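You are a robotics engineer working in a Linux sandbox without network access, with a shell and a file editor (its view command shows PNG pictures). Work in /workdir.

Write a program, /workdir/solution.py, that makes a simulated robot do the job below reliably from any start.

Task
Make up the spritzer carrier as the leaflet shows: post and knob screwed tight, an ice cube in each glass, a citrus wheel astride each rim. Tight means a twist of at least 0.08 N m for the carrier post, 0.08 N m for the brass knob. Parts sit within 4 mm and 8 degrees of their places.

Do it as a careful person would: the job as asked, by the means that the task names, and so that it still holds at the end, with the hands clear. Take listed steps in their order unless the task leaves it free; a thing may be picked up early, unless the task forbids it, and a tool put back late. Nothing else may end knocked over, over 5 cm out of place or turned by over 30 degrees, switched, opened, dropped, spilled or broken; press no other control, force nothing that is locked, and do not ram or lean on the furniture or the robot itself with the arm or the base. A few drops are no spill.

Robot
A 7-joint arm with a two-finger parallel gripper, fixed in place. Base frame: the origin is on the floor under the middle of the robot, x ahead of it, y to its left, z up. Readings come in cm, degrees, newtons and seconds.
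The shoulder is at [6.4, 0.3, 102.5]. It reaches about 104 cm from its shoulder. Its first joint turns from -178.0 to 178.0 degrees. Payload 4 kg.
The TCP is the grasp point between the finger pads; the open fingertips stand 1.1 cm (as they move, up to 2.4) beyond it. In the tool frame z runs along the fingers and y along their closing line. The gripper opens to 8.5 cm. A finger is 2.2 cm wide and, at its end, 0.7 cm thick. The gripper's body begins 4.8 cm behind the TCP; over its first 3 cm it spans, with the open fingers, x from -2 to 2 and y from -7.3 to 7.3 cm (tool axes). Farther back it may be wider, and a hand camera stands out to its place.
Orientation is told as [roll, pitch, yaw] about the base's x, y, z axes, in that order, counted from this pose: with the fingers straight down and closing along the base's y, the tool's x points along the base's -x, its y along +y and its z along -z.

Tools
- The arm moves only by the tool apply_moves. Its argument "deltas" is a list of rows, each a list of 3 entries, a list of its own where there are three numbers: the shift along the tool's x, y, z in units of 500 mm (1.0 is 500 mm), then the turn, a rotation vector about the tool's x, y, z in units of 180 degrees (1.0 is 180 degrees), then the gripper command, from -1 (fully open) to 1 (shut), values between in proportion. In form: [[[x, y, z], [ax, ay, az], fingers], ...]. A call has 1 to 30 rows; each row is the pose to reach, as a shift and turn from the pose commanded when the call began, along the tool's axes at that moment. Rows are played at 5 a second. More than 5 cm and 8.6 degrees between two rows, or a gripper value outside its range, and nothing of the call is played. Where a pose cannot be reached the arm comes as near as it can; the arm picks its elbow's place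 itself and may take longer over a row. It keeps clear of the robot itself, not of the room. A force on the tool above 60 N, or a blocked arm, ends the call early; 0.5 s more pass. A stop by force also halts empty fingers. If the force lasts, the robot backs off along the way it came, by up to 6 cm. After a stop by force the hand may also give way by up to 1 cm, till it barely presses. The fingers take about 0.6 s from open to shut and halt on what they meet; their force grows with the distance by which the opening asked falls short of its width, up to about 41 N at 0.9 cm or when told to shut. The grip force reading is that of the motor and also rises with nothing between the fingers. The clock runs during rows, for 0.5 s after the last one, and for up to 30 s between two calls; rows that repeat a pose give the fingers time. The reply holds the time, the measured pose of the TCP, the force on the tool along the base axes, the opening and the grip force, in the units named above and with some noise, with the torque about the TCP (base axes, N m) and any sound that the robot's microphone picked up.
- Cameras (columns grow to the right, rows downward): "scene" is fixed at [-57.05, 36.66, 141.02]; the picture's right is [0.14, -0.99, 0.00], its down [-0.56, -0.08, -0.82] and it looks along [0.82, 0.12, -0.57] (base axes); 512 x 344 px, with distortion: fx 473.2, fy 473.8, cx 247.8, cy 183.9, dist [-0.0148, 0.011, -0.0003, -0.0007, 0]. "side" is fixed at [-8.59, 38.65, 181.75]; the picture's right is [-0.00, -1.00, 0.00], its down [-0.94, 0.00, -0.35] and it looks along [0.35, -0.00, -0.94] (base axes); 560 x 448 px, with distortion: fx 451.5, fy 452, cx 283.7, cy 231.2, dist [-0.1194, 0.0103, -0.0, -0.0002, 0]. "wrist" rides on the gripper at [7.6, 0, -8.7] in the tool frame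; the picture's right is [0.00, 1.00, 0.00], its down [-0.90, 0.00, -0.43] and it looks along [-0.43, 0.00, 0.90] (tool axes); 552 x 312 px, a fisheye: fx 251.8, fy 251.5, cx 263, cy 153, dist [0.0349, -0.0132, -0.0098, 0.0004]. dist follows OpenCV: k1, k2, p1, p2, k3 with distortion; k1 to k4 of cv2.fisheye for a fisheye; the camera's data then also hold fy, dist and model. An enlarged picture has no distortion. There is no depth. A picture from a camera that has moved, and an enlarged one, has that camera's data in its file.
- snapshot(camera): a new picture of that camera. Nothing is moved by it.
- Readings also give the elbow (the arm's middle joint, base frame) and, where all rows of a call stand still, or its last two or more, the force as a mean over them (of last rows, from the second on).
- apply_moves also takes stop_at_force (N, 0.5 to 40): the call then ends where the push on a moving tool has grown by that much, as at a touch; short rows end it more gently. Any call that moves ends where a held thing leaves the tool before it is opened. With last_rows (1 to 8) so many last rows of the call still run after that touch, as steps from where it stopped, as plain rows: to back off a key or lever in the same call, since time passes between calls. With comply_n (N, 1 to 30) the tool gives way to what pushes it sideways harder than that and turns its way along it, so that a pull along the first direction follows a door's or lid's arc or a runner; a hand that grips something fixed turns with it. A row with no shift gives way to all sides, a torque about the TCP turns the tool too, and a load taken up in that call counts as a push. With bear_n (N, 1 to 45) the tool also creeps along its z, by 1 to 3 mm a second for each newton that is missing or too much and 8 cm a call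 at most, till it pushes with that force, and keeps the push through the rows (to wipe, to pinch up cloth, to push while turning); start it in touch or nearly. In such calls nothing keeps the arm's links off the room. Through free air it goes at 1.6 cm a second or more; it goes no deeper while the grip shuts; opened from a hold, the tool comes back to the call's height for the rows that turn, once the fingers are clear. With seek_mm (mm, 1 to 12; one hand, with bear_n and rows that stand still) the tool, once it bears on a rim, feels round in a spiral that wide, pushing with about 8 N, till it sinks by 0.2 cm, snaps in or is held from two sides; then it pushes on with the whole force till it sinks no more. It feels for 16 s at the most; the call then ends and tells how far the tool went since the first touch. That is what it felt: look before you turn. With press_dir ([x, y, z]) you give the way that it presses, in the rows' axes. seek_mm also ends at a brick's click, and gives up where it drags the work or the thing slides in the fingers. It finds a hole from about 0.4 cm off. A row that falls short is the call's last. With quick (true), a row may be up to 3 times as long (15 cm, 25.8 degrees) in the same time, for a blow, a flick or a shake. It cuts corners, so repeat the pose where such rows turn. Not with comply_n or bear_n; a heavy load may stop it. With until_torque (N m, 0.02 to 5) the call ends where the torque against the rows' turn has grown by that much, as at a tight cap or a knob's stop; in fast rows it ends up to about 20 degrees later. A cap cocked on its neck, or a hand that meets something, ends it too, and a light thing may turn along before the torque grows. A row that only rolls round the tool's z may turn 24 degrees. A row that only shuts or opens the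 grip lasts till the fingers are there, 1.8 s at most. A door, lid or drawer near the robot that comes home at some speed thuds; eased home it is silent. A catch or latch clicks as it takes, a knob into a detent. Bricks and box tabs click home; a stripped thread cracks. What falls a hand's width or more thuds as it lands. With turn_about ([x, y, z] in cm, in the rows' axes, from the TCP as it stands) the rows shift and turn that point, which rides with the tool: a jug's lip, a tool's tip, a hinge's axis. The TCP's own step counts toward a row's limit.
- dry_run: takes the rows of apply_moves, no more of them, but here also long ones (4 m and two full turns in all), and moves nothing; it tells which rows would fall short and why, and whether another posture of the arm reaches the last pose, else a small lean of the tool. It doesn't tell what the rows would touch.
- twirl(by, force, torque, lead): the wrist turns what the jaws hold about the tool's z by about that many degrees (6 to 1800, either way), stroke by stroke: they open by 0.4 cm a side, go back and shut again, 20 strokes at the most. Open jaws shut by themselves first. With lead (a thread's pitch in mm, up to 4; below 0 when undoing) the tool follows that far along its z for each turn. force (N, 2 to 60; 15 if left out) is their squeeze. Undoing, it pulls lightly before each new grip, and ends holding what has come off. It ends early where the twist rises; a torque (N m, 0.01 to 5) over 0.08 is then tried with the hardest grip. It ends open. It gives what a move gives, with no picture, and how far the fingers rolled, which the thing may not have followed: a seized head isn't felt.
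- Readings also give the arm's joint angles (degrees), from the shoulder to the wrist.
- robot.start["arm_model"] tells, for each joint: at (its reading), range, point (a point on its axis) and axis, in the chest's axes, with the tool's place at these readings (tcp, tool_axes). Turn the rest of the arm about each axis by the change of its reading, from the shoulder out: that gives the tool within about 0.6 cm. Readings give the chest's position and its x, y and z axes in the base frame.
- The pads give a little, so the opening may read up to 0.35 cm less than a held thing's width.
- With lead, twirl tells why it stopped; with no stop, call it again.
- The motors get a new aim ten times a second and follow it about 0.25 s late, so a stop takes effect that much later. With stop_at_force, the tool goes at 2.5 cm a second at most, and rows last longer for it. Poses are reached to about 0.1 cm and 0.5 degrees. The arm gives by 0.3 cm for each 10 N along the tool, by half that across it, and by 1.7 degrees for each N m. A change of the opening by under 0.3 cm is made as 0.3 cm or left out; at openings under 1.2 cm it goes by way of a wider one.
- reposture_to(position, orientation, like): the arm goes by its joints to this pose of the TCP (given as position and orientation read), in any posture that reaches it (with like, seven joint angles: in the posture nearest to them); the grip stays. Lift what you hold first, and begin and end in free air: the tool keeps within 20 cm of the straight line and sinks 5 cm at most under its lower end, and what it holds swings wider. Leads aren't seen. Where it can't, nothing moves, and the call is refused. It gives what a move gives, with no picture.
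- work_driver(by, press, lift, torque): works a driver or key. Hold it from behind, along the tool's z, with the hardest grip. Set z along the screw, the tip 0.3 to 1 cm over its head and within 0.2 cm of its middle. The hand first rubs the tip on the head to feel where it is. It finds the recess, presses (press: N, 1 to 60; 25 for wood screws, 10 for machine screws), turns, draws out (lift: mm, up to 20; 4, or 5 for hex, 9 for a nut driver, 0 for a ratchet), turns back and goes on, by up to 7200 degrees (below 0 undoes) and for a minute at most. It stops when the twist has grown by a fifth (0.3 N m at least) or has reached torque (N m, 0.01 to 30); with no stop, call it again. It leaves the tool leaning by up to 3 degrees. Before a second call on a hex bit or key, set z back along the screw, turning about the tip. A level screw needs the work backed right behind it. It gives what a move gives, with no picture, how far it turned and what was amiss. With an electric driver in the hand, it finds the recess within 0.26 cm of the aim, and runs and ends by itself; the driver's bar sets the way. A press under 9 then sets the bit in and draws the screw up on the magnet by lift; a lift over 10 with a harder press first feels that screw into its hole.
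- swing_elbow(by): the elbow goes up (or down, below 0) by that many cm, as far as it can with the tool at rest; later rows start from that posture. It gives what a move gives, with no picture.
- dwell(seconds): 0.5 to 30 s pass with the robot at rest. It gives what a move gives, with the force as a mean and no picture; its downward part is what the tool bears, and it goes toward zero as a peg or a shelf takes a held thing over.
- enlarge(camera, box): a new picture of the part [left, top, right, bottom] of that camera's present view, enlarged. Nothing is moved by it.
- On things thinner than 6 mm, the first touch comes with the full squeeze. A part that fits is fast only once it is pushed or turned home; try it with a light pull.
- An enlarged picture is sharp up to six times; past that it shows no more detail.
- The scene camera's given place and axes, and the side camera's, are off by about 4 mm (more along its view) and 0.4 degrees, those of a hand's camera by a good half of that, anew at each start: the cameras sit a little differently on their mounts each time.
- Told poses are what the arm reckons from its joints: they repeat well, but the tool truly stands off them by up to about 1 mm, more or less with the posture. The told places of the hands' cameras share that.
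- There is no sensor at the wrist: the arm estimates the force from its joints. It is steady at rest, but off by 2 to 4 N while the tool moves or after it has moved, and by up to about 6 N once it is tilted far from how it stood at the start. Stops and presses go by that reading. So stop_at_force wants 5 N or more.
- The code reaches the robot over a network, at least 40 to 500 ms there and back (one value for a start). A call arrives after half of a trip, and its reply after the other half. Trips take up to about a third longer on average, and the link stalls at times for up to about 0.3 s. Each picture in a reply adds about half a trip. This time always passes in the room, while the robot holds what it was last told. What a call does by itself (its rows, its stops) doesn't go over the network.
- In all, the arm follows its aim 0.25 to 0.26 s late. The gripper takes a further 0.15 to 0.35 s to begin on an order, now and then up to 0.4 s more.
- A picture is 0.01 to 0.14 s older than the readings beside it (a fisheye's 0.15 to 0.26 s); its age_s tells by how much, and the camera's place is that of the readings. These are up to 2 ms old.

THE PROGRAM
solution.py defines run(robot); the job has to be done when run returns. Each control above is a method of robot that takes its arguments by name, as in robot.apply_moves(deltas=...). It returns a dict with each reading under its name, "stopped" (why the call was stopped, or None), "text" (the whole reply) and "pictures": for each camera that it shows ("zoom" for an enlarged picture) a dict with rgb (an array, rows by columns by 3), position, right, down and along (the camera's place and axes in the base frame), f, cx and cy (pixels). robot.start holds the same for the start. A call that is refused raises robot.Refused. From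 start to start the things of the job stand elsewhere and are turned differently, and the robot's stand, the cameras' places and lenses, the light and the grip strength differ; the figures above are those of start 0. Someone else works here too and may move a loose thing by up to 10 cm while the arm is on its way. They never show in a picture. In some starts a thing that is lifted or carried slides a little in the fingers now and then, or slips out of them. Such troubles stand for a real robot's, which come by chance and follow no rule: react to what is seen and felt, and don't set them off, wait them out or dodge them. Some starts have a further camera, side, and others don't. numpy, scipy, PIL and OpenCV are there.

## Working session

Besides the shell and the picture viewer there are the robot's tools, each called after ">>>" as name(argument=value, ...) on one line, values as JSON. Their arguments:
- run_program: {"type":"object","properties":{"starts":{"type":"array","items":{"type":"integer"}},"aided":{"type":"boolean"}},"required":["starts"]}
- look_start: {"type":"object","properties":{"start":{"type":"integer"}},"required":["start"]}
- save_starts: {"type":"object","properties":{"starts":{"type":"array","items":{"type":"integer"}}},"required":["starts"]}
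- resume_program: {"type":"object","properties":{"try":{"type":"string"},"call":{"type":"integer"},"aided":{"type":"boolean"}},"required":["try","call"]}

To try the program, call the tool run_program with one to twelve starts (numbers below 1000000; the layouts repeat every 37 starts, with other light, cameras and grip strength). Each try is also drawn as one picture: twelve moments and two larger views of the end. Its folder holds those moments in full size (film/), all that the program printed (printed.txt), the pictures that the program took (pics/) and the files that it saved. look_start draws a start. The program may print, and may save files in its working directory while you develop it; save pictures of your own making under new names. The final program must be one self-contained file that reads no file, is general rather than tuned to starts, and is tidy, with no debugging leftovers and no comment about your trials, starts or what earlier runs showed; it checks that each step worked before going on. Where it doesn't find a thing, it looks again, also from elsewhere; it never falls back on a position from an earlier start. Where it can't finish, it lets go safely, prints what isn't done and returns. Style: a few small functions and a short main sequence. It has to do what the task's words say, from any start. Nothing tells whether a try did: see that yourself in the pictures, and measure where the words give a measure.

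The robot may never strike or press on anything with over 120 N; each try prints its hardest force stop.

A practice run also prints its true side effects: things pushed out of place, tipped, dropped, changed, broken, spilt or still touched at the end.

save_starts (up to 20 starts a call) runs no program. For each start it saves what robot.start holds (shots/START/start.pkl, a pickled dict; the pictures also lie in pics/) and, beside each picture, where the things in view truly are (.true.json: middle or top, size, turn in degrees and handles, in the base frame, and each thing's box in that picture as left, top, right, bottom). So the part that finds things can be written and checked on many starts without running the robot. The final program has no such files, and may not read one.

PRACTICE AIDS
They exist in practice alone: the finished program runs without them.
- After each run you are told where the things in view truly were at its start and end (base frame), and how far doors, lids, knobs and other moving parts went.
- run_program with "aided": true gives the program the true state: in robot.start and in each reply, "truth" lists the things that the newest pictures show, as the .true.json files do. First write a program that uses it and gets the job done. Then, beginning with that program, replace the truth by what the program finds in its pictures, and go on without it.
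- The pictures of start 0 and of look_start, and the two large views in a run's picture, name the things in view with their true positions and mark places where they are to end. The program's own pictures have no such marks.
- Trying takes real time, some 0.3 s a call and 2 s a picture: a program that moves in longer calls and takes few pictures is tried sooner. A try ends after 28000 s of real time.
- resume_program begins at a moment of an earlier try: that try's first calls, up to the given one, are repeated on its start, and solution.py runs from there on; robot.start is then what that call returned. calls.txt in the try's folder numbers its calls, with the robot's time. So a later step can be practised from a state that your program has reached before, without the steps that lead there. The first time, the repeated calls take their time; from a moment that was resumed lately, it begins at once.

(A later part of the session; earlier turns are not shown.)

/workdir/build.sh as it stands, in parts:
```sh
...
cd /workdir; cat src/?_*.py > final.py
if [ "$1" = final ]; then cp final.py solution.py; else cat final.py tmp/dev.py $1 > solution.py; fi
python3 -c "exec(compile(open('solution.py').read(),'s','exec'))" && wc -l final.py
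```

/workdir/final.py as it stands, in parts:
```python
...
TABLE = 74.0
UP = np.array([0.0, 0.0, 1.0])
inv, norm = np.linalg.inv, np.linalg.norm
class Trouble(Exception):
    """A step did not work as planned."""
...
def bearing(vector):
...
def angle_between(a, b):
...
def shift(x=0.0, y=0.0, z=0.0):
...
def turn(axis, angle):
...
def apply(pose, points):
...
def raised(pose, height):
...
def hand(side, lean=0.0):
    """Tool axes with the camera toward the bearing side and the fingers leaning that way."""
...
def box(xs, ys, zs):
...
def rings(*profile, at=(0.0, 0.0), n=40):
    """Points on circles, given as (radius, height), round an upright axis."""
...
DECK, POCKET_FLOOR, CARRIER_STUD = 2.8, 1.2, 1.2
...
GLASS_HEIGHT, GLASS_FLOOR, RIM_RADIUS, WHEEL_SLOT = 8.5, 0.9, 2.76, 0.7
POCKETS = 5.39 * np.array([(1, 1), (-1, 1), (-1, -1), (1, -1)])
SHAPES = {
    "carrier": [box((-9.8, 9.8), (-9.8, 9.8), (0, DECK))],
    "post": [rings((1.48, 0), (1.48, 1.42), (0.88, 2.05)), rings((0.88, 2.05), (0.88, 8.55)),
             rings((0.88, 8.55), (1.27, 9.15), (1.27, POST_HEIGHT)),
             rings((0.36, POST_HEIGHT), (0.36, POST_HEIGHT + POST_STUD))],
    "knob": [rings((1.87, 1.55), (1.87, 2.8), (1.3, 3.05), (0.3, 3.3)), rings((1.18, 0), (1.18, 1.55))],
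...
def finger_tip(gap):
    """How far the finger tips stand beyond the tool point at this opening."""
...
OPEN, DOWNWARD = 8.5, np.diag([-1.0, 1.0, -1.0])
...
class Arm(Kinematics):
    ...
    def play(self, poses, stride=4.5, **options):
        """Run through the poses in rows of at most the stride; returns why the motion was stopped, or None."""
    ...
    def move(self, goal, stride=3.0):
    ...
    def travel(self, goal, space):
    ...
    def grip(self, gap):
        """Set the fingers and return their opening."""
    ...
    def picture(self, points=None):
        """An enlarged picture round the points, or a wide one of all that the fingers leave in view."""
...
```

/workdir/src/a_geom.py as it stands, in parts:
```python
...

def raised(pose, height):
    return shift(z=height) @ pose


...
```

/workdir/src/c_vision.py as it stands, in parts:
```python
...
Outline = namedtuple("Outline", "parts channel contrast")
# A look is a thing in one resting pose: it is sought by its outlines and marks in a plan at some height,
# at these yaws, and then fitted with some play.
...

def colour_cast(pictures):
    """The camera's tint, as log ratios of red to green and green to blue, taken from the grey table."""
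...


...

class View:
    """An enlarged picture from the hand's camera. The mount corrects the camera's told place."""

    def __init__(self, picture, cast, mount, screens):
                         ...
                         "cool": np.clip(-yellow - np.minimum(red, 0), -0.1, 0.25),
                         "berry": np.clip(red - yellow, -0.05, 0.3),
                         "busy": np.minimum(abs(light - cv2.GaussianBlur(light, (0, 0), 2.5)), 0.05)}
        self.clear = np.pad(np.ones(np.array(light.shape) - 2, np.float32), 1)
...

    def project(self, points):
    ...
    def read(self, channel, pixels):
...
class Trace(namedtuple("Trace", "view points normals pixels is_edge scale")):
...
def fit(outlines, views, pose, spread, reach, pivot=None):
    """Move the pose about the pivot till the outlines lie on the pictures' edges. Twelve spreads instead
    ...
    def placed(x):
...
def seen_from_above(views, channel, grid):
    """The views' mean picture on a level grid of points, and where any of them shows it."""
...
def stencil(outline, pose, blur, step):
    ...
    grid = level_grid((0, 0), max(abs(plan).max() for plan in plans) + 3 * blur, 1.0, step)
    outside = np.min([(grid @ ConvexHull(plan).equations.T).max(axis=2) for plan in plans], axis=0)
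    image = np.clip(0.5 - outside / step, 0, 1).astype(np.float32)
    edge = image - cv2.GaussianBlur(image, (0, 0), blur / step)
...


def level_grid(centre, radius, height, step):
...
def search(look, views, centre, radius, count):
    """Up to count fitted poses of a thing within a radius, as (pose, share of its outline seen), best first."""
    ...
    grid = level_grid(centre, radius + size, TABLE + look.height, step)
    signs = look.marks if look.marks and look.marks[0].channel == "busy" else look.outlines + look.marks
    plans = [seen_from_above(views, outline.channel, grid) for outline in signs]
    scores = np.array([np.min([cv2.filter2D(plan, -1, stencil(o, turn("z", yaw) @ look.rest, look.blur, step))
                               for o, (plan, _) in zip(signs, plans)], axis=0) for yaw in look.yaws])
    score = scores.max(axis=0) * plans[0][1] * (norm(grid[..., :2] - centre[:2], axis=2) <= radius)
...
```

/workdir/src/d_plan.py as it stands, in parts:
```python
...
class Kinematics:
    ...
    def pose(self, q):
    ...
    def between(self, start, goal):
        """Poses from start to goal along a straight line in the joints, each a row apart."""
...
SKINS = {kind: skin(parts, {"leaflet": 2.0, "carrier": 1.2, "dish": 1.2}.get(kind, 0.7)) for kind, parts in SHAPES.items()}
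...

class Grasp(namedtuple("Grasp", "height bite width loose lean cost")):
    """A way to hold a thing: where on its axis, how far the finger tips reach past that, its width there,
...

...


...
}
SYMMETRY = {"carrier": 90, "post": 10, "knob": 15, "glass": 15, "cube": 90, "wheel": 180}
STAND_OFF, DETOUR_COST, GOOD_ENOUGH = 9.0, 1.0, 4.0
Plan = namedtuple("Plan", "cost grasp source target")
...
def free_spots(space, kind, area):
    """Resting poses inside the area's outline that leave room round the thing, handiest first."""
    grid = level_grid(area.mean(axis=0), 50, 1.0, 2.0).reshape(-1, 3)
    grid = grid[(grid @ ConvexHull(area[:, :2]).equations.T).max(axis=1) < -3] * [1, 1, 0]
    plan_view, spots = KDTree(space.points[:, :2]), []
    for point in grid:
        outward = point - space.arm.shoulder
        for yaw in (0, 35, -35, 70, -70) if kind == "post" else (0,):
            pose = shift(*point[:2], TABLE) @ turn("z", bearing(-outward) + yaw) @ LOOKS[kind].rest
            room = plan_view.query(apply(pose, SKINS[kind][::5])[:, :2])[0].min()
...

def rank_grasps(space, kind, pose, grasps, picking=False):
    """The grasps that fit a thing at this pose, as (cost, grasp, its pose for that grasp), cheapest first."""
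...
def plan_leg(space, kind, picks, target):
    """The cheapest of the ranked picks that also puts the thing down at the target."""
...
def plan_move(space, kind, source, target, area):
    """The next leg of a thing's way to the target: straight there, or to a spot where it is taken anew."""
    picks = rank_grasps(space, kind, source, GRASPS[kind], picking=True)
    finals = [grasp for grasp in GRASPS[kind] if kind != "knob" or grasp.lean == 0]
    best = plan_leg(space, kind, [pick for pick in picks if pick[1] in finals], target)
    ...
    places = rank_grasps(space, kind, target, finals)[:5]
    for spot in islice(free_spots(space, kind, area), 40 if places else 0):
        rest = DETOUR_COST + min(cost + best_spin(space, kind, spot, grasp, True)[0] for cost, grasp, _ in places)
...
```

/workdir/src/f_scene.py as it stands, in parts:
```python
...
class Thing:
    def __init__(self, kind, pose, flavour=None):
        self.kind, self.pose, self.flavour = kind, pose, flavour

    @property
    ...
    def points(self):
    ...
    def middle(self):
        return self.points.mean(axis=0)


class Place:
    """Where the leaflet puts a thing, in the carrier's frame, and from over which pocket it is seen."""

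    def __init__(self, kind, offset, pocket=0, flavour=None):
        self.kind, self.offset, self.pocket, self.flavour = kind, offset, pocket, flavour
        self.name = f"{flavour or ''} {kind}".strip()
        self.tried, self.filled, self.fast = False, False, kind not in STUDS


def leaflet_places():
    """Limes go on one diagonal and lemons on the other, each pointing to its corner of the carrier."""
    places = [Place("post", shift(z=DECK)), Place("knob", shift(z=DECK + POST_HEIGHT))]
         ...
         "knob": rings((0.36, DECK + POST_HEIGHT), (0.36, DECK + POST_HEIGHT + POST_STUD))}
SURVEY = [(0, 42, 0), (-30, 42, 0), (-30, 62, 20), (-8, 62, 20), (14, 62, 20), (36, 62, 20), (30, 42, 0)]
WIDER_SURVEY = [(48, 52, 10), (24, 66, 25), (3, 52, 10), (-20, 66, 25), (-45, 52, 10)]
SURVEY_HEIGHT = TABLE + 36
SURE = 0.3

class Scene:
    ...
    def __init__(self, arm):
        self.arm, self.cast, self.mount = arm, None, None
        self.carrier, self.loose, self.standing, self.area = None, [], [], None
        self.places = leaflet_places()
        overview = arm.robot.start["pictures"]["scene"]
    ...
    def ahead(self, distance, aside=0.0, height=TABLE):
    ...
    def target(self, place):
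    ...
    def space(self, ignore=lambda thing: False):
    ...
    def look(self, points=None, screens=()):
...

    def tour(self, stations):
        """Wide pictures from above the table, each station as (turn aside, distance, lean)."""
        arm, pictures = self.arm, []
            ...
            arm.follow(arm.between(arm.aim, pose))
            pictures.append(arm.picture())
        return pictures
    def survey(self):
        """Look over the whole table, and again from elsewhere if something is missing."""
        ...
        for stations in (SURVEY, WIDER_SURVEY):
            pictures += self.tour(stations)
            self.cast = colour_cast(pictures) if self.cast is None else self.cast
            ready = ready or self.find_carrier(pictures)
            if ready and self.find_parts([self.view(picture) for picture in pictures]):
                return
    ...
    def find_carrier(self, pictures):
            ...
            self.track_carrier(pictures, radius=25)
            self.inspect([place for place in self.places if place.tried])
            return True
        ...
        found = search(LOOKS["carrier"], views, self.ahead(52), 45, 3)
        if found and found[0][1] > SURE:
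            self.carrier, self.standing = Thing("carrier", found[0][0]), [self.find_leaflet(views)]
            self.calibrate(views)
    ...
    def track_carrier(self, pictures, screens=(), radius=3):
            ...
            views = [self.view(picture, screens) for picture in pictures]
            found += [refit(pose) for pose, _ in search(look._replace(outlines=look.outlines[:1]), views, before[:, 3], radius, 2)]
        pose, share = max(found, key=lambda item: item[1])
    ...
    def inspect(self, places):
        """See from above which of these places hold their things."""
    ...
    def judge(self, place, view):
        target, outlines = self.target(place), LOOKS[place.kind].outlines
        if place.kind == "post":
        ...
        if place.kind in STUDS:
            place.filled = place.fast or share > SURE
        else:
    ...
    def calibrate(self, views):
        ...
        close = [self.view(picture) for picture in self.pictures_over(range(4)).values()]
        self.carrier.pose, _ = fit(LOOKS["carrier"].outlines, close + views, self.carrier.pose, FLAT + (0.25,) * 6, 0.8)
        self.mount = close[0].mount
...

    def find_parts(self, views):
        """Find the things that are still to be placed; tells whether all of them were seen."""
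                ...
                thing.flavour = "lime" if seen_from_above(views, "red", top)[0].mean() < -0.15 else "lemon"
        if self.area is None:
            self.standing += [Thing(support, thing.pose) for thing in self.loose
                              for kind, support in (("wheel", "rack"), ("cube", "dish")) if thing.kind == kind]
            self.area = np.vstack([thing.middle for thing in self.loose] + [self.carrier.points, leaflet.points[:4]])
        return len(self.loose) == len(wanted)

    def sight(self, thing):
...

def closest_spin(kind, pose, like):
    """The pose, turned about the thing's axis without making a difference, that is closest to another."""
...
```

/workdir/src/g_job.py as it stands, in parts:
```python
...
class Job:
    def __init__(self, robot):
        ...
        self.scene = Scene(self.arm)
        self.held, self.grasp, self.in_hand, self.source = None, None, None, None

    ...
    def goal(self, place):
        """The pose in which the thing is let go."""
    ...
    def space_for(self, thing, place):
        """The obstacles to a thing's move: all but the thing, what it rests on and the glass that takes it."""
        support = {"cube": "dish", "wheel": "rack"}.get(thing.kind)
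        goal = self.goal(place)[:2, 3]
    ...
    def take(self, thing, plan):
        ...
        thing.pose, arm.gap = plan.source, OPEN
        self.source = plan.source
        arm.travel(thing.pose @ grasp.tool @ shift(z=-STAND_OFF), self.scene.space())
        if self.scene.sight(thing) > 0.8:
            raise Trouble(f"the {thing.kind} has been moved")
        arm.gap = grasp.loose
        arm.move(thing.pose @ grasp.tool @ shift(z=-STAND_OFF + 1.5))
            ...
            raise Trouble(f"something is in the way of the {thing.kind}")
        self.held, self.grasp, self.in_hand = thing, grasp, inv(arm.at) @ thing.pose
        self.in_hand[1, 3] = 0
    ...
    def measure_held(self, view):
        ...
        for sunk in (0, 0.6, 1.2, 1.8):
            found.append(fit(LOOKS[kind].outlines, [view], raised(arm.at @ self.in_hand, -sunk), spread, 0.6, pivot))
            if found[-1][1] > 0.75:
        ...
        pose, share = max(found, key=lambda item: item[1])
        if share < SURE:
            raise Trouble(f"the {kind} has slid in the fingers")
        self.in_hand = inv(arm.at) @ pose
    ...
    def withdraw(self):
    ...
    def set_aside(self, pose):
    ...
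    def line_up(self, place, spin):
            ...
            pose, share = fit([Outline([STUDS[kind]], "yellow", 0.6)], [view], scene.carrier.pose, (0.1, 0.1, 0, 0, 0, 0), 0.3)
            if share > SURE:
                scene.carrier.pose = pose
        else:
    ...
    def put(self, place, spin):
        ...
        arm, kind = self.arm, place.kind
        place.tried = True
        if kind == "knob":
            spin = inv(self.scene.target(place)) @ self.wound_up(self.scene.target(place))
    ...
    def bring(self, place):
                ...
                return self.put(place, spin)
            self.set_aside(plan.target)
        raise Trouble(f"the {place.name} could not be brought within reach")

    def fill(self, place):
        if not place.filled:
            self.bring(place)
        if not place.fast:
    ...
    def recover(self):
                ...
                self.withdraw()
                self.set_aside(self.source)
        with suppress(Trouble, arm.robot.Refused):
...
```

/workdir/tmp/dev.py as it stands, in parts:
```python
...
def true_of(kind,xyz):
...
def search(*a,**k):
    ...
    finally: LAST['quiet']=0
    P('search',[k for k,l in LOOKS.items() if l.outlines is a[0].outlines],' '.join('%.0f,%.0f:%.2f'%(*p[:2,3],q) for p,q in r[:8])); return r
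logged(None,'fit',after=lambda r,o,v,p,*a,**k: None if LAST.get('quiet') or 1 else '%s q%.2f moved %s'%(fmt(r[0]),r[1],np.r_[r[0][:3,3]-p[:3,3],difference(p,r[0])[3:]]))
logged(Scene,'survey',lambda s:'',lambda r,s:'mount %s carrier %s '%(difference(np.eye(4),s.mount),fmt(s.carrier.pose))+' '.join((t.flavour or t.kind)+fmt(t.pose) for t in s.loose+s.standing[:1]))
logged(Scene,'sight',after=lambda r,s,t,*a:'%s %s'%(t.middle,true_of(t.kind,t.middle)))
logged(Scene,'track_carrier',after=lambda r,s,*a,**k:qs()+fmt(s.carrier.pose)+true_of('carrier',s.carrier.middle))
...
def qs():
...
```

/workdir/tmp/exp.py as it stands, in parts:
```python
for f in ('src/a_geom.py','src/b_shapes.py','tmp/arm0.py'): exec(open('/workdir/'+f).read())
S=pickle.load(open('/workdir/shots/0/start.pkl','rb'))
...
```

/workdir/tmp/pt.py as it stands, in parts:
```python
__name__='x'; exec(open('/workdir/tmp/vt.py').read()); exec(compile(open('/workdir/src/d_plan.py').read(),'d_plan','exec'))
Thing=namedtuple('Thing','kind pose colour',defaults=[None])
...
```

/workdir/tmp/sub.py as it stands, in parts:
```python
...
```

```bash
cd /workdir; cat > tmp/o2.py <<'EOF'
exec(open('/workdir/tmp/o1.py').read().split("if __name__")[0])
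ims=[]
for run,sel in SETS:
    rs,V,T=views_of(run,sel)
    t=[t for t in T if 'glass' in t['name'] and t['tilt']>60][0]
    g=level_grid(t['centre'],16,TABLE+2.9,0.15)
    a=seen_from_above(V,'busy',g)[0]; b=seen_from_above(V,'light',g)[0]
    ims+=[np.dstack([np.clip(a/0.05*255,0,255).astype(np.uint8)]*3),np.dstack([np.clip((b-np.median(b))*300+128,0,255).astype(np.uint8)]*3)]
rec.sheet(ims[0::2]+ims[1::2],'tmp/a.png',3,300)
EOF
python3 tmp/o2.py
```

```text
(no output)
```

View /workdir/tmp/a.png

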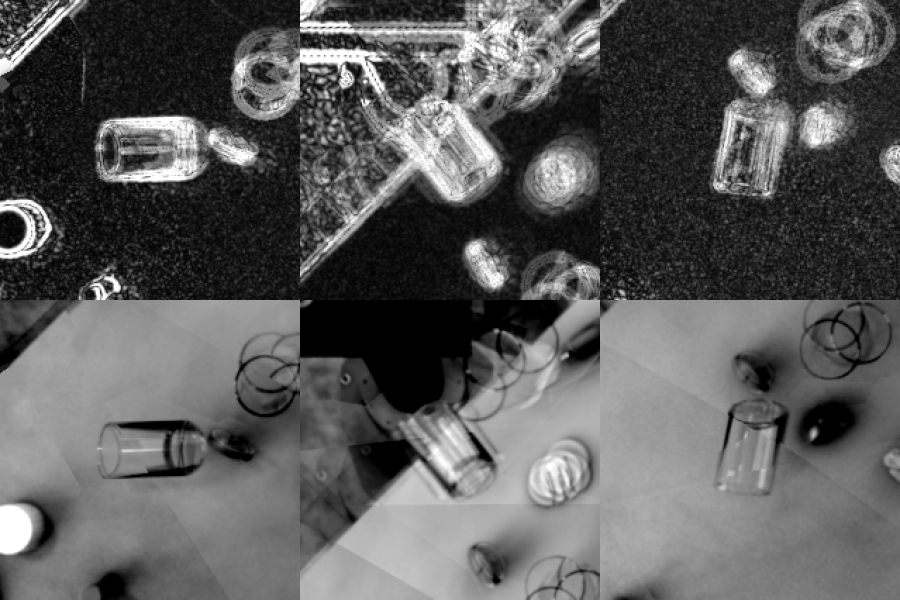

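```bash
cd /workdir; cat > tmp/e1.py <<'EOF'
exec(open('/workdir/tmp/sub.py').read())
# ---- vision
between('src/c_vision.py','# A look is a thing','def colour_cast','''# A look is a thing in one resting pose. It is sought by its signs in a plan at some height and at
# these yaws; then its outlines are fitted with some play.
Look = namedtuple("Look", "outlines signs rest height blur yaws play")
FLAT, ROUND = (1, 1, 0, 0, 0, 10), (1, 1, 0, 0, 0, 0)
OUTLINES = {
    "carrier": [Outline(SHAPES["carrier"], "warm", 0.5), Outline([rings((2.98, DECK), at=at) for at in POCKETS], "dark", 0.25)],
    "post": [Outline(SHAPES["post"], "warm", 0.5)],
    "knob": [Outline(SHAPES["knob"], "yellow", 0.9)],
    "glass": [Outline([rings((2.9, GLASS_HEIGHT))], "dark", 0.3), Outline([rings((2.62, GLASS_HEIGHT))], "light", 0.3)],
    "cube": [Outline(SHAPES["cube"], "cool", 0.1)],
    "wheel": [Outline(SHAPES["wheel"], "yellow", 0.8)],
    "leaflet": [Outline(SHAPES["leaflet"][:1], "light", 0.4)],
}
MARKS = {"post": [Outline([rings((1.5, 0), (1.5, 1.5))], "yellow", 0.7)], "cube": [Outline([rings((0.8, 1.4))], "berry", 0.15)]}


def look_of(kind, rest, height, blur, yaws=(0,), play=FLAT):
    return Look(OUTLINES[kind], OUTLINES[kind] + MARKS.get(kind, []), rest, height, blur, yaws, play)


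# Things as they are laid out.
LOOKS = {
    "carrier": look_of("carrier", shift(), DECK, 1.5, range(0, 90, 6)),
    "post": look_of("post", shift(-6.75, 0, 1.5) @ turn("y", 91), 1.5, 0.8, range(0, 360, 8), (1, 1, 0.1, 0, 1.5, 10)),
    "knob": look_of("knob", shift(), 2.2, 0.8, play=ROUND),
    "glass": look_of("glass", shift(), GLASS_HEIGHT, 0.35, play=ROUND),
    "cube": look_of("cube", shift(z=0.5), 1.9, 0.7, range(0, 90, 15)),
    "wheel": look_of("wheel", shift(z=2.95), 3.6, 0.8, range(0, 180, 15)),
    "leaflet": look_of("leaflet", shift(), 0.0, 1.5),
}
# Things on the bare table, as they are set down there and as they may lie after a fall.
ON_TABLE = {
    "post": [LOOKS["post"]],
    "knob": [LOOKS["knob"],
             look_of("knob", shift(-1.5, 0, 1.09) @ turn("y", 66), 1.9, 0.8, range(0, 360, 15), (1, 1, 0.1, 0, 3, 20))],
    "glass": [LOOKS["glass"],
              Look([Outline(SHAPES["glass"], "dark", 0.12)], [Outline(SHAPES["glass"], "busy", 0.02)],
                   shift(-4.25, 0, 2.9) @ turn("y", 90), 2.9, 1.0, range(0, 180, 10), FLAT)],
    "cube": [look_of("cube", shift(), 1.4, 0.7, range(0, 90, 15))],
    "wheel": [look_of("wheel", shift(z=2.38), 3.0, 0.8, range(0, 180, 15)),
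              look_of("wheel", shift(z=0.4) @ turn("x", 90), 0.8, 0.8, play=ROUND)],
}


''')
between('src/c_vision.py','    signs = look.marks','    plans =','')
sub('src/c_vision.py','for outline in signs]','for outline in look.signs]')
sub('src/c_vision.py','zip(signs, plans)','zip(look.signs, plans)')
open('/workdir/src/c_vision.py','a').write('''

def find_slot(views, pose):
    """The wheel's pose, rolled till its slot lies on the dullest spoke of the face in view."""
    angles, total = np.arange(0, 360, 2), 0.0
    spokes = np.array([apply(turn("y", angle), [(0, 0, -r) for r in (0.8, 1.1, 1.4, 1.7)]) for angle in angles])
    for view in views:
        camera = apply(inv(pose), view.told[:3, 3])
        pixels = view.project(apply(pose, spokes + [0, 0.39 * np.sign(camera[1]), 0]))
        weight = view.read("clear", pixels).min() * (camera[1] / norm(camera)) ** 2
        total = total + weight * (view.read("light", pixels) + view.read("yellow", pixels)).mean(axis=1)
    return pose @ turn("y", angles[ndimage.gaussian_filter1d(total, 4, mode="wrap").argmin()])


def find_foot(views, pose):
    """The lying glass's pose, end for end if the thick foot, which bends the light more, is at its other end."""
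    poses = pose, pose @ shift(z=GLASS_HEIGHT) @ turn("y", 180)
    band = np.array([box((0,), np.linspace(-2.4, 2.4, 25), np.linspace(0.4, 1.4, 11))])
    return max(poses, key=lambda pose: seen_from_above(views, "busy", apply(pose, band))[0].mean())
''')
# ---- grasps
between('src/d_plan.py','class Grasp(','SYMMETRY =','''class Grasp(namedtuple("Grasp", "height bite width loose lean cost final twist", defaults=(0, 0, True, 0))):
    """A way to hold a thing: where on its axis, how far the finger tips reach past that, its width there,
    the opening that frees it, and the fingers' lean against its axis and twist about it. Only a final
    grasp puts a thing into its place; the others serve to set it up or bring it within reach."""

    @property
    def tool(self):
        """The tool's pose in the thing's frame."""
        return shift(z=self.height) @ hand(self.twist, self.lean) @ shift(z=self.bite - finger_tip(self.width))


def leaning(height, bite, width, loose, leans, **more):
    return [Grasp(height, bite, width, loose, lean, min(abs(lean) / 12, 3), **more) for lean in leans]


FROM_ABOVE = {"post": Grasp(11.0, 1.7, 2.54, 4.6), "knob": Grasp(2.2, 1.2, 3.74, 5.6)}
GRASPS = {
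    "post": [Grasp(height, bite, width, width + 1.1, lean * sign, cost)
             for height, bite, width, cost, leans in ((6.5, 0.5, 1.76, 0, (50, 60, 42, 70, 80, 90)),
                                                      (10.8, 0.5, 2.54, 1, (50, 70, 90)), (4.2, 0.5, 1.76, 1, (70, 90)),
                                                      (6.5, 0.25, 1.76, 2, (90,)))
             for lean in leans for sign in (1, -1)] + [FROM_ABOVE["post"]],
    "knob": [FROM_ABOVE["knob"]] + leaning(2.2, 0.9, 3.74, 5.2, (10, 20, 30, 40, 55, -30, -40, -55), final=False),
    "glass": leaning(6.7, 1.7, 5.8, 7.6, (0, 5, 10, 20, 30, 40))
             + leaning(5.5, 1.2, 5.8, 7.6, (55, 70, -55, -70), final=False),
    "cube": leaning(2.35, 0.45, 2.8, 4.2, (0, 5, -5, 10, -10, 16)),
    "wheel": leaning(1.6, 0.6, 0.8, 2.6, (0, 5, 10, -8, 16, -16, 22)) + leaning(1.2, 0.5, 0.8, 2.6, (55, -55), final=False)
             + leaning(-1.24, -0.62, 4.76, 6.0, (50, -50), final=False, twist=90),
}
''')
sub('src/d_plan.py','@ LOOKS[kind].rest','@ ON_TABLE[kind][0].rest')
sub('src/d_plan.py','''for yaw in (0, 35, -35, 70, -70) if kind == "post" else (0,):''','''for yaw in (0, 35, -35, 70, -70) if kind in ("post", "wheel") else (0,):''')
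between('src/d_plan.py','    finals = [grasp','    for spot in islice','''    best = plan_leg(space, kind, [pick for pick in picks if pick[1].final], target)
    if not picks or best.cost < (np.inf if kind in ("cube", "wheel") else GOOD_ENOUGH):
        return best
    places = rank_grasps(space, kind, target, [grasp for grasp in GRASPS[kind] if grasp.final])[:5]
''')
# ---- scene
sub('src/f_scene.py','''    def __init__(self, kind, pose, flavour=None):
        self.kind, self.pose, self.flavour = kind, pose, flavour
''','''    def __init__(self, kind, pose, look=None):
        self.kind, self.pose, self.look, self.flavour = kind, pose, look, None
''')
sub('src/f_scene.py','''        return self.points.mean(axis=0)
''','''        return self.points.mean(axis=0)

    @property
    def surround(self):
        """Points round the thing that a picture of it should take in."""
        return np.vstack([self.points, self.middle + rings((np.ptp(self.points[:, :2], axis=0).max() / 2 + 2.5, 0))])

    def refit(self, views):
        """Fit the pose to new views; returns the share of the outline seen and how far the thing was moved."""
        before = self.middle
        pivot = shift(*before) @ turn("z", bearing((self.pose @ inv(self.look.rest))[:, 0]))
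        self.pose, share = fit(self.look.outlines, views, self.pose, self.look.play, max(self.look.blur, 0.6), pivot)
        return share, norm(self.middle - before)
''')
sub('src/f_scene.py','SURE = 0.3','LIKELY, SURE = 0.3, 0.55')
sub('src/f_scene.py','''    def tour(self, stations):
        """Wide pictures from above the table, each station as (turn aside, distance, lean)."""''','''    def tour(self, stations, points=None):
        """Pictures from above the table, each station as (turn aside, distance, lean)."""''')
sub('src/f_scene.py','pictures.append(arm.picture())','pictures.append(arm.picture(points))')
sub('src/f_scene.py','self.find_parts([self.view(picture) for picture in pictures])','self.find_parts(pictures)')
sub('src/f_scene.py','self.inspect([place for place in self.places if place.tried])','self.inspect([place for place in self.places if place.kind in self.begun])')
sub('src/f_scene.py','self.places = leaflet_places()','self.places, self.begun = leaflet_places(), set()')
sub('src/f_scene.py','self.tried, self.filled, self.fast = False, False, kind','self.filled, self.fast = False, kind')
sub('src/f_scene.py','found[0][1] > SURE:\n            self.carrier,','found[0][1] > LIKELY:\n            self.carrier,')
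sub('src/f_scene.py','look._replace(outlines=look.outlines[:1])','look._replace(outlines=look.outlines[:1], signs=look.signs[:1])')
sub('src/f_scene.py','self.target(place), LOOKS[place.kind].outlines','self.target(place), OUTLINES[place.kind]')
sub('src/f_scene.py','place.fast or share > SURE','place.fast or share > LIKELY')
sub('src/f_scene.py','fit(LOOKS["carrier"].outlines, close','fit(OUTLINES["carrier"], close')
between('src/f_scene.py','    def find_parts(self','def closest_spin','''    def missing(self, kind):
        return (sum(place.kind == kind and not place.filled for place in self.places)
                - sum(thing.kind == kind for thing in self.loose))

    def find_parts(self, pictures):
        """Find the things that are still to be placed; tells whether all of them were seen."""
        views, kinds = [self.view(picture) for picture in pictures], ("post", "cube", "wheel", "knob", "glass")
        self.loose = [thing for thing in self.loose for share, moved in [thing.refit(views)] if share > SURE and moved < 0.4]
        for kind in kinds:
            for share, thing in self.candidates(kind, [LOOKS[kind]], views):
                if self.missing(kind) > 0 and share > SURE and not self.area_known and self.is_free(thing):
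                    self.adopt(thing, views)
        if not self.area_known:
            self.area = np.vstack([thing.middle for thing in self.loose] + [self.carrier.points, self.standing[0].points[:4]])
        for kind in kinds:
            if self.missing(kind) > 0:
                self.find_strays(kind, pictures)
        return all(self.missing(kind) <= 0 for kind in kinds)

    @property
    def area_known(self):
        return self.area is not None

    def candidates(self, kind, looks, views, centre=None, radius=55):
        centre, count = (self.ahead(52), 12) if centre is None else (centre, 2)
        found = [(share, Thing(kind, pose, look)) for look in looks for pose, share in search(look, views, centre, radius, count)]
        return sorted(found, key=lambda item: -item[0])

    def is_free(self, thing):
        """Whether no known thing takes up this one's room; the carrier's deck may bear it."""
        on_deck = thing.points[:, 2].min() > TABLE + DECK - 0.6
        others = self.standing[:1] + self.loose + self.placed()
        apart = KDTree(np.vstack([apply(other.pose, SKINS[other.kind])[:, :2] for other in others])).query(thing.middle[:2])[0]
        return apart > 1.2 and on_deck == (abs(apply(inv(self.carrier.pose), thing.middle)[:2]).max() < 9.8)

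    def adopt(self, thing, views):
        """Note a thing that was found, and the rack or dish under it."""
        if thing.kind in SUPPORTS and thing.look is LOOKS[thing.kind]:
            self.standing.append(Thing(SUPPORTS[thing.kind], thing.pose))
        elif thing.kind == "wheel":
            thing.pose = find_slot(views, thing.pose)
        elif thing.kind == "glass" and thing.pose[2, 2] < 0.5:
            thing.pose = find_foot(views, thing.pose)
        if thing.kind == "wheel":
            flesh = apply(thing.pose, [[(-1.0, 0, 1.0), (0, 0, 1.5), (1.0, 0, 1.0)]])
            thing.flavour = "lime" if seen_from_above(views, "red", flesh)[0].mean() < -0.12 else "lemon"
        self.loose.append(thing)

    def find_strays(self, kind, pictures):
        """Seek things that were moved or have fallen, and make sure of each in close pictures from all sides."""
        looks = [LOOKS[kind]] * (kind in SUPPORTS) + ON_TABLE[kind]
        on_deck = [look._replace(rest=raised(look.rest, DECK), height=look.height + DECK) for look in ON_TABLE[kind]]
        known = [thing for thing in self.standing + self.loose + self.placed() if thing.kind != SUPPORTS.get(kind)]
        screens = [part for thing in known for part in thing.parts]
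        found = (self.candidates(kind, looks, [self.view(p, screens + self.carrier.parts) for p in pictures])
                 + self.candidates(kind, on_deck, [self.view(p, screens) for p in pictures], self.carrier.middle, 12))
        found = (thing for share, thing in sorted(found, key=lambda item: -item[0]) if share > LIKELY and self.is_free(thing))
        for rough in islice(found, 4):
            views = [self.view(picture, screens) for picture in self.tour(SURVEY, rough.surround)]
            for share, thing in self.candidates(kind, looks + on_deck, views, rough.middle, 2.5)[:1]:
                if share > SURE and self.is_free(thing):
                    self.adopt(thing, views)
            if self.missing(kind) <= 0:
                return

    def sight(self, thing):
        """Measure a loose thing anew from where the hand is."""
        share, moved = thing.refit([self.look(thing.surround)])
        if share < 0.45 or moved > 0.8:
            raise Trouble(f"the {thing.kind} is no longer where it was")


''')
sub('src/f_scene.py','SURVEY = [(0','SUPPORTS = {"cube": "dish", "wheel": "rack"}\nSURVEY = [(0')
# ---- job
sub('src/g_job.py','{"cube": "dish", "wheel": "rack"}.get(thing.kind)','SUPPORTS.get(thing.kind)')
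sub('src/g_job.py','''        if self.scene.sight(thing) > 0.8:
            raise Trouble(f"the {thing.kind} has been moved")
''','''        self.scene.sight(thing)
''')
sub('src/g_job.py','fit(LOOKS[kind].outlines, [view]','fit(OUTLINES[kind], [view]')
sub('src/g_job.py','''        if share < SURE:
            raise Trouble(f"the {kind} has slid''','''        if share < LIKELY:
            raise Trouble(f"the {kind} has slid''')
sub('src/g_job.py','            if share > SURE:\n                scene.carrier','            if share > LIKELY:\n                scene.carrier')
sub('src/g_job.py','        place.tried = True\n','')
sub('src/g_job.py','''        if not place.filled:
            self.bring''','''        self.scene.begun.add(place.kind)
        if not place.filled:
            self.bring''')
sub('src/g_job.py','''            self.set_aside(plan.target)
''','''            self.set_aside(plan.target)
            thing.look = ON_TABLE[thing.kind][0]
''')
sub('src/g_job.py','''        self.source = plan.source
''','')
sub('src/g_job.py','''        self.held, self.grasp, self.in_hand = thing, grasp, inv(arm.at) @ thing.pose''','''        self.held, self.grasp, self.in_hand = thing, grasp, inv(arm.at) @ thing.pose''')
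sub('src/g_job.py','self.held, self.grasp, self.in_hand, self.source = None, None, None, None','self.held, self.grasp, self.in_hand = None, None, None')
sub('src/g_job.py','self.set_aside(self.source)','self.set_aside(self.held.pose)')
sub('tmp/dev.py',"[k for k,l in LOOKS.items() if l.outlines is a[0].outlines]","[k for k,l in OUTLINES.items() if l is a[0].outlines],a[0].height")
sub('tmp/dev.py',"logged(Scene,'sight',after=lambda r,s,t,*a:'%s %s'%(t.middle,","logged(Scene,'find_strays',lambda s,k,p:k)\nlogged(Scene,'adopt',after=lambda r,s,t,v:s.area_known and '%s %s %s %s'%(t.flavour or t.kind,t.middle,fmt(t.pose),true_of(t.kind,t.middle)))\nlogged(Scene,'sight',after=lambda r,s,t,*a:qs()[-5:]+'%s %s'%(t.middle,")
EOF
python3 tmp/e1.py; cat > tmp/x3.py <<'EOF'
def _run(robot):
    job=Job(robot); sc,arm=job.scene,job.arm; sc.survey(); rng=np.random.default_rng()
    for kind,tilt in DROPS:
        try:
            things=[t for t in sc.loose if t.kind==kind]; place=[p for p in sc.places if p.kind==kind][0]
            thing=things[rng.integers(len(things))]; space=job.space_for(thing,place)
            cost,grasp,src=rank_grasps(space,kind,thing.pose,GRASPS[kind],True)[0]
            job.take(thing,Plan(cost,grasp,src,None))
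            spot=next(free_spots(sc.space(),'glass',sc.area))
            q=arm.at; goal=shift(*(spot[:3,3]-thing.middle)[:2],4)@q
            arm.travel(goal,sc.space())
            ax='x' if kind=='wheel' else 'y'
            c=shift(*(arm.at@job.in_hand@shift(z=4*(kind=='glass')))[:3,3])@turn('z',bearing(arm.at[:,0]))
            arm.move(c@turn(ax,-tilt)@inv(c)@arm.aim)
            arm.load=None; job.held=None; arm.grip(OPEN); arm.grip(OPEN); job.withdraw()
            sc.survey()
            thing=sc.loose[-1]; place=[p for p in sc.places if (p.kind,p.flavour)==(kind,thing.flavour)][0]
            plan=plan_move(job.space_for(thing,place),kind,thing.pose,job.goal(place),sc.area)
            print('PLAN',kind,plan.cost,plan.grasp)
            if plan.grasp and not plan.grasp.final:
                job.take(thing,plan); job.set_aside(plan.target); thing.look=ON_TABLE[kind][0]
                arm.picture(thing.surround); print('STAGED',thing.middle,true_of(kind,thing.middle))
        except Trouble as e: print('DROP fail',e); job.recover(); sc.survey()
DROPS=[('glass',55),('wheel',35),('knob',60),('cube',0),('glass',55)]
EOF
./build.sh tmp/x3.py
```

```text
1283 final.py
```

>>> run_program(starts=[7], aided=true)

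```text
start 7: the program ran to its end; ended at 302 s after 210 calls; force stops 0; side effects: none; picture: runs/030_start7/film.png
truly, at the start (base frame, cm): spritzer carrier middle [37.8, 23.8, 76.0], turned -49.0 degrees; spritzer glass middle [29.2, 46.8, 78.2], turned 98.0 degrees; berry ice cube middle [52.2, 12.2, 75.9], turned -74.0 degrees; lime wheel middle [60.9, 32.4, 76.9], turned 47.0 degrees; spritzer glass middle [15.0, 55.1, 78.2], turned 126.0 degrees; berry ice cube middle [54.5, 6.6, 75.9], turned -70.0 degrees; lemon wheel middle [64.7, 28.9, 76.9], turned 47.0 degrees; spritzer glass middle [34.7, 72.1, 78.2], turned 156.0 degrees; berry ice cube middle [57.7, 14.4, 75.9], turned -66.0 degrees; lime wheel middle [68.6, 25.4, 76.9], turned 47.0 degrees; spritzer glass middle [48.4, 35.2, 78.2], turned -40.0 degrees; berry ice cube middle [60.0, 8.9, 75.9], turned -62.0 degrees; lemon wheel middle [72.4, 21.8, 76.9], turned 47.0 degrees; carrier post middle [46.2, 50.9, 75.4], turned 160.0 degrees; brass knob middle [24.8, 61.2, 75.6], turned 33.0 degrees; chiller cap middle [-4.9, 70.0, 75.4], turned -45.0 degrees
truly, at the end (base frame, cm): spritzer carrier middle [37.8, 23.8, 76.0], turned -49.0 degrees; spritzer glass middle [29.2, 46.8, 78.2], turned 98.0 degrees; berry ice cube middle [52.2, 12.2, 75.9], turned -74.0 degrees; lime wheel middle [60.9, 32.4, 76.9], turned 47.0 degrees; spritzer glass middle [15.0, 55.1, 78.2], turned 126.0 degrees; berry ice cube middle [54.5, 6.6, 75.9], turned -70.0 degrees; lemon wheel middle [64.7, 28.9, 76.9], turned 47.0 degrees; spritzer glass middle [41.1, 40.9, 78.1], turned 151.0 degrees; berry ice cube middle [57.7, 14.4, 75.9], turned -66.0 degrees; lime wheel middle [68.6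, 25.4, 76.9], turned 47.0 degrees; spritzer glass middle [48.4, 35.2, 78.2], turned -40.0 degrees; berry ice cube middle [60.0, 8.9, 75.9], turned -62.0 degrees; lemon wheel middle [72.4, 21.8, 76.9], turned 47.0 degrees; carrier post middle [46.2, 50.9, 75.4], turned 160.0 degrees; brass knob middle [24.8, 61.2, 75.6], turned 33.0 degrees
0 filled 126 s IndexError: list index out of range []
```

```bash
cd /workdir; grep -E "PLAN|STAGED|DROP|TROUBLE|adopt|find_strays|sight|Error|^   +search" runs/030_start7/log.txt | grep -v "search \[\] 2.8" | cut -c1-150 | head -70
```

```text
 find_strays wheel
  -> adopt lime [ 68.57  25.25  76.95] (68.57 25.25 76.95|47.4 t0.0) TRUE [68.6, 25.4, 76.9] y47.0 t0 z[74.5, 79.3]
 -> sight 0.86 [ 34.79  72.11  78.25] TRUE [34.7, 72.1, 78.2] y156.0 t0 z[74.0, 82.5]
 find_strays glass
 find_strays glass
IndexError: list index out of range
```

```bash
cd /workdir; grep -E "search" runs/030_start7/log.txt | cut -c1-130 | sed -n '3,40p'; python3 - <<'EOF'
import sys; sys.path.insert(0,'/workdir/tmp')
import rec
A=rec.load('030_start7'); print(len(A),[i for i,r in enumerate(A) if 'find_strays' in r['where']])
print([t for t in A[-1]['truth'] if 'glass' in t['name']][:1], [(t['centre'],t['tilt']) for r in A[-9:-8] for t in r['truth'] if 'glass' in t['name']])
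rec.sheet([A[i]['rgb'] for i in (19,23,25)],'/workdir/tmp/a.png',3,380)
EOF
```

```text
 search ['post'] 1.5 53,49:0.97 25,60:0.24 74,22:0.22 51,48:0.21 52,48:0.20 51,49:0.19 26,60:0.19 26,61:0.18
 search ['cube'] 1.9 52,12:0.93 58,14:0.92 54,7:0.92 60,9:0.89 -7,20:0.40 -1,24:0.39 -2,23:0.26 84,45:0.21
 search ['wheel'] 3.6 72,22:0.71 65,29:0.64 61,32:0.58 69,25:0.55 45,52:0.32 52,48:0.26 71,20:0.24 24,63:0.24
 search ['knob'] 2.2 25,61:0.93 78,54:0.29 73,21:0.25 69,25:0.24 61,32:0.23 51,48:0.23 65,28:0.23 42,53:0.22
 search ['glass'] 8.5 35,72:0.95 29,47:0.94 15,55:0.94 48,35:0.92 13,32:0.24 73,36:0.22 72,66:0.20 79,60:0.16
  search ['wheel'] 3.6 69,25:0.55 68,28:0.18 70,27:0.18 67,23:0.14 20,-8:0.13 17,-4:0.10 33,-16:0.00 23,-13:0.00
  search ['wheel'] 3.0 69,25:0.49 19,-8:0.22 71,27:0.18 67,23:0.16 17,-5:0.12 24,-12:0.00 33,-16:0.00
  search ['wheel'] 0.8 69,25:0.15 19,-9:0.12
  search ['wheel'] 5.8 
  search ['wheel'] 3.5999999999999996 
  search ['wheel'] 3.6 69,25:0.76
  search ['wheel'] 3.0 69,25:0.43
  search ['wheel'] 0.8 70,25:0.13
  search ['wheel'] 5.8 69,25:0.19 68,27:0.13
  search ['wheel'] 3.5999999999999996 68,26:0.22
 search ['post'] 1.5 53,49:0.97 74,22:0.25 25,60:0.25 52,48:0.24 51,49:0.21 51,48:0.20 24,60:0.19 26,60:0.19
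 search ['cube'] 1.9 52,12:0.93 58,14:0.92 54,7:0.92 60,9:0.89 1,23:0.35 -6,20:0.32 7,28:0.26 4,76:0.20
 search ['wheel'] 3.6 72,22:0.73 65,29:0.63 61,32:0.60 69,25:0.52 52,48:0.31 24,63:0.26 46,51:0.26 67,30:0.24
 search ['knob'] 2.2 25,61:0.90 78,54:0.27 73,21:0.24 69,25:0.24 65,28:0.24 51,48:0.23 42,53:0.22 61,32:0.19
 search ['glass'] 8.5 29,47:0.94 15,55:0.93 48,35:0.90 67,43:0.23 72,66:0.19 75,63:0.16 79,60:0.14
  search ['glass'] 8.5 23,23:0.26 29,21:0.16
  search [] 2.9 38,-20:0.48 -0,14:0.44 -0,68:0.41 -5,28:0.31 61,-14:0.31 -1,28:0.31 21,18:0.30 -2,25:0.29
  search ['glass'] 11.3 
  search [] 5.699999999999999 36,30:0.33 44,20:0.33
  search ['glass'] 8.5 
  search [] 2.9 39,-16:0.39 37,-19:0.34
  search ['glass'] 11.3 
  search [] 5.699999999999999 36,-19:0.51 38,-22:0.43
  search ['glass'] 8.5 
  search [] 2.9 -0,16:0.40 -2,13:0.37
  search ['glass'] 11.3 
  search [] 5.699999999999999 -4,13:0.45 -3,15:0.44
  search ['glass'] 8.5 
  search [] 2.9 -2,68:0.34 0,68:0.31
  search ['glass'] 11.3 
  search [] 5.699999999999999 -2,68:0.27 -1,66:0.25
  search ['glass'] 8.5 
  search [] 2.9 34,33:0.32 36,29:0.25
87 [11, 12, 13, 14, 15, 16, 17, 26, 27, 28, 29, 30, 31, 32, 33, 34, 35, 36, 37, 38, 39, 40, 41, 42, 43, 44, 45, 46, 47, 48, 49, 50, 51, 52, 53, 59, 60, 61, 62, 63, 64, 65, 66, 67, 68, 69, 70, 71, 72, 73, 74, 75, 76, 77, 78, 79, 80, 81, 82, 83, 84, 85, 86]
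[{'name': 'spritzer glass', 'centre': [29.2, 46.8, 78.2], 'size': [5.8, 5.8, 8.5], 'yaw': 98.0, 'tilt': 0, 'foot_top_z': [74.0, 82.5]}] [([29.2, 46.8, 78.2], 0), ([15.0, 55.1, 78.2], 0), ([41.1, 40.9, 78.1], 67), ([48.4, 35.2, 78.2], 0)]
```

View /workdir/tmp/a.png

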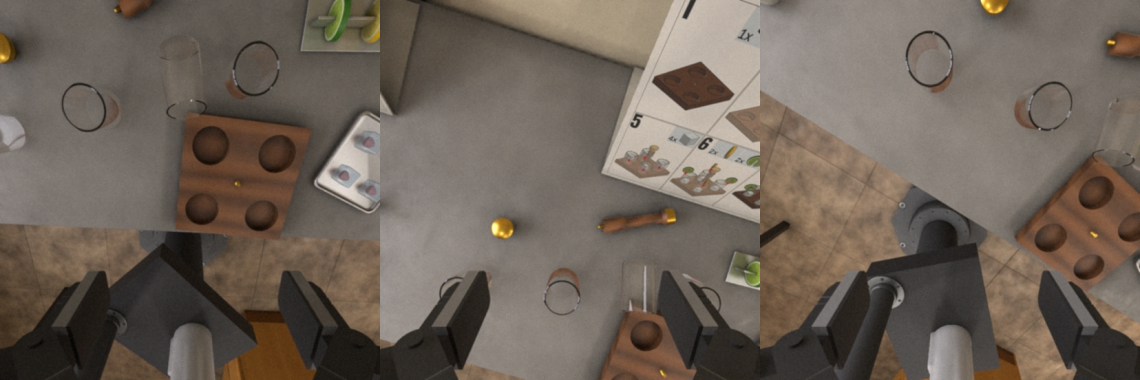

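```bash
cd /workdir; cat > tmp/o2.py <<'EOF'
exec(open('/workdir/tmp/o1.py').read().split("if __name__")[0])
SETS.append(('030_start7',range(19,26)))
ims=[]
for run,sel in SETS:
    rs,V,T=views_of(run,sel); R=rec.load(run)
    B=[mk(dict(r,cast=rs[0]['cast'])) for r in R[:7]]
    for v,b in zip(V,B):
        v.channels['busy']=np.maximum(v.channels['busy']-cv2.dilate(cv2.GaussianBlur(b.channels['busy'],(0,0),1),np.ones((3,3))),0)
    t=[t for t in T if 'glass' in t['name'] and t['tilt']>60][0]
    g=level_grid((38,38),45,TABLE+2.9,0.25)
    a=seen_from_above(V,'busy',g)[0]
    ims+=[np.dstack([np.clip(a/0.02*255,0,255).astype(np.uint8)]*3)]
    look=ON_TABLE['glass'][1]._replace(signs=[Outline(SHAPES['glass'],'busy',0.01)],play=(1,1,0.5,0,8,10))
    out=[]
    for p,q in search(look,V,np.array([38,38,74.]),50,6):
        m=Thing('glass',p).middle; d=norm(t['centre']-m)
        out.append('%.2f%s'%(q,'[t%d/%d %.1f]'%(t['tilt'],angle_between(p[:3,2],UP),d) if d<3 else '(%d,%d)'%tuple(m[:2])))
    print(run,t['centre'],' '.join(out))
rec.sheet(ims,'tmp/a.png',4,290)
EOF
python3 tmp/o2.py
```

```text
028_start3 [3.1, 61.5, 76.9] 0.88[t90/86 0.2] 0.33(44,31) 0.31(10,62) 0.30(8,60) 0.24(47,26) 0.22(24,64)
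029_start4 [14.1, 36.3, 76.9] 0.30(53,21) 0.25(47,24) 0.18(24,41) 0.15[t91/94 1.9] 0.12(62,29) 0.11(26,38)
029_start7 [19.2, 58.9, 76.9] 0.78[t90/93 0.1] 0.32(23,56) 0.29(25,33) 0.25(37,58) 0.22(22,35) 0.17(57,23)
030_start7 [41.1, 40.9, 78.1] 0.29[t67/81 1.7] 0.29(38,37) 0.28(44,38) 0.22[t67/88 2.0] 0.22(37,43) 0.19(69,75)
```

View /workdir/tmp/a.png

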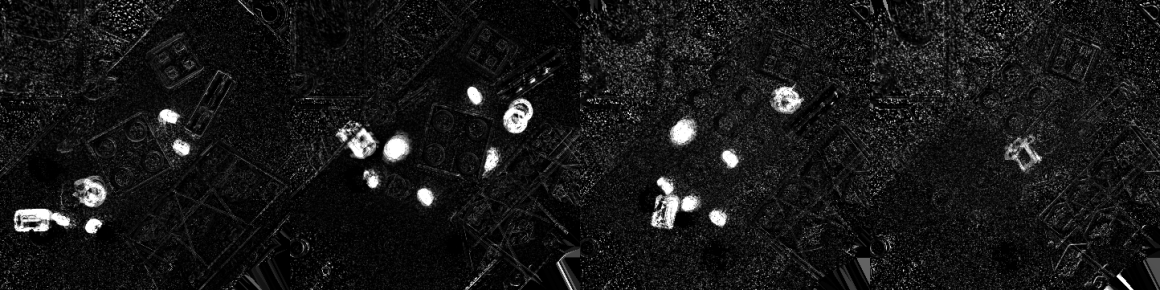

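```bash
cd /workdir; cat > tmp/e1.py <<'EOF'
exec(open('/workdir/tmp/sub.py').read())
between('src/c_vision.py','''    "glass": [LOOKS["glass"],''','''    "cube": [look_of("cube", shift(), 1.4''','''    "glass": [LOOKS["glass"], lying_glass(90, range(0, 180, 10)), lying_glass(68, range(0, 360, 10))],
''')
sub('src/c_vision.py','''# Things as they are laid out.''','''def lying_glass(tilt, yaws):
    """A glass on its side, or with one end up on something, shows only faint edges."""
    rest = shift(z=2.9 * np.sin(np.radians(tilt)) + 4.25 * np.cos(np.radians(tilt))) @ turn("y", tilt)
    return Look([Outline(SHAPES["glass"], "dark", 0.1)], [Outline(SHAPES["glass"], "edges", 0.01)],
                rest @ shift(z=-4.25), rest[2, 3], 1.0, yaws, (1, 1, 0.3, 0, 5, 10))


# Things as they are laid out.''')
sub('src/c_vision.py','''"berry": np.clip(red - yellow, -0.05, 0.3),
                         "busy": np.minimum(abs(light - cv2.GaussianBlur(light, (0, 0), 2.5)), 0.05)}''','''"berry": np.clip(red - yellow, -0.05, 0.3), "edges": edges(picture["rgb"])}
        if "earlier" in picture:
            old = cv2.dilate(cv2.GaussianBlur(edges(picture["earlier"]), (0, 0), 1), np.ones((3, 3)))
            self.channels["edges"] = np.maximum(self.channels["edges"] - old, 0)''')
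sub('src/c_vision.py','''class View:
    """An enlarged picture from the hand's camera. The mount corrects the camera's told place."""''','''def edges(rgb):
    light = np.log(cv2.GaussianBlur(rgb.astype(np.float32), (0, 0), 0.8) + 4).mean(axis=2)
    return np.minimum(abs(light - cv2.GaussianBlur(light, (0, 0), 2.5)), 0.05)


class View:
    """An enlarged picture from the hand's camera. The mount corrects the camera's told place, screens hide
    parts of the view, and edges that an earlier picture from the same place shows too are left out."""''')
sub('src/c_vision.py','seen_from_above(views, "busy"','seen_from_above(views, "edges"')
sub('src/f_scene.py','''            pictures += self.tour(stations)
''','''            for station, picture in zip(stations, self.tour(stations)):
                pictures.append(dict(picture, earlier=self.first_sights.setdefault(station, picture["rgb"])))
''')
sub('src/f_scene.py','self.arm, self.cast, self.mount = arm, None, None','self.arm, self.cast, self.mount, self.first_sights = arm, None, None, {}')
sub('src/f_scene.py','if share > LIKELY and self.is_free(thing))','if share > 0.2 and self.is_free(thing))')
sub('src/f_scene.py','''        for kind in kinds:
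            for share, thing in self.candidates(kind, [LOOKS[kind]], views):
                if self.missing(kind) > 0 and share > SURE and not self.area_known and self.is_free(thing):
                    self.adopt(thing, views)
        if not self.area_known:
''','''        if self.area is None:
            for kind in kinds:
                for share, thing in self.candidates(kind, [LOOKS[kind]], views):
                    if self.missing(kind) > 0 and share > 0.45 and self.is_free(thing):
                        self.adopt(thing, views)
''')
between('src/f_scene.py','    @property\n    def area_known','    def candidates','')
sub('src/f_scene.py','if share > SURE and moved < 0.4]','if share > 0.45 and moved < 0.4]')
sub('src/f_scene.py','''        return apart > 1.2 and on_deck ==''','''        at_hand = self.area is None or outside(self.area, thing.middle) < 15
        return at_hand and apart > 1.2 and on_deck ==''')
sub('src/d_plan.py','''    grid = level_grid(area.mean(axis=0), 50, 1.0, 2.0).reshape(-1, 3)
    grid = grid[(grid @ ConvexHull(area[:, :2]).equations.T).max(axis=1) < -3] * [1, 1, 0]
''','''    grid = level_grid(area.mean(axis=0), 50, 0.0, 2.0).reshape(-1, 3)
    grid = grid[outside(area, grid) < -3]
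''')
sub('src/a_geom.py','def raised(pose','''def outside(region, points):
    """How far the points lie outside the region's convex outline, seen from above."""
    sides = ConvexHull(region[:, :2]).equations
    return (points[..., :2] @ sides[:, :2].T + sides[:, 2]).max(axis=-1)


def raised(pose''')
sub('src/c_vision.py','''    outside = np.min([(grid @ ConvexHull(plan).equations.T).max(axis=2) for plan in plans], axis=0)
    image = np.clip(0.5 - outside / step, 0, 1).astype(np.float32)''','''    image = np.clip(0.5 - np.min([outside(plan, grid) for plan in plans], axis=0) / step, 0, 1).astype(np.float32)''')
sub('tmp/dev.py','s.area_known and','s.area is not None and')
sub('tmp/x3.py',"            thing=sc.loose[-1];","            if sc.missing(kind)>0: print('LOST',kind); sc.places.remove([p for p in sc.places if p.kind==kind][-1]); continue\n            thing=sc.loose[-1];")
EOF
python3 tmp/e1.py; ./build.sh tmp/x3.py
```

```text
1299 final.py
```

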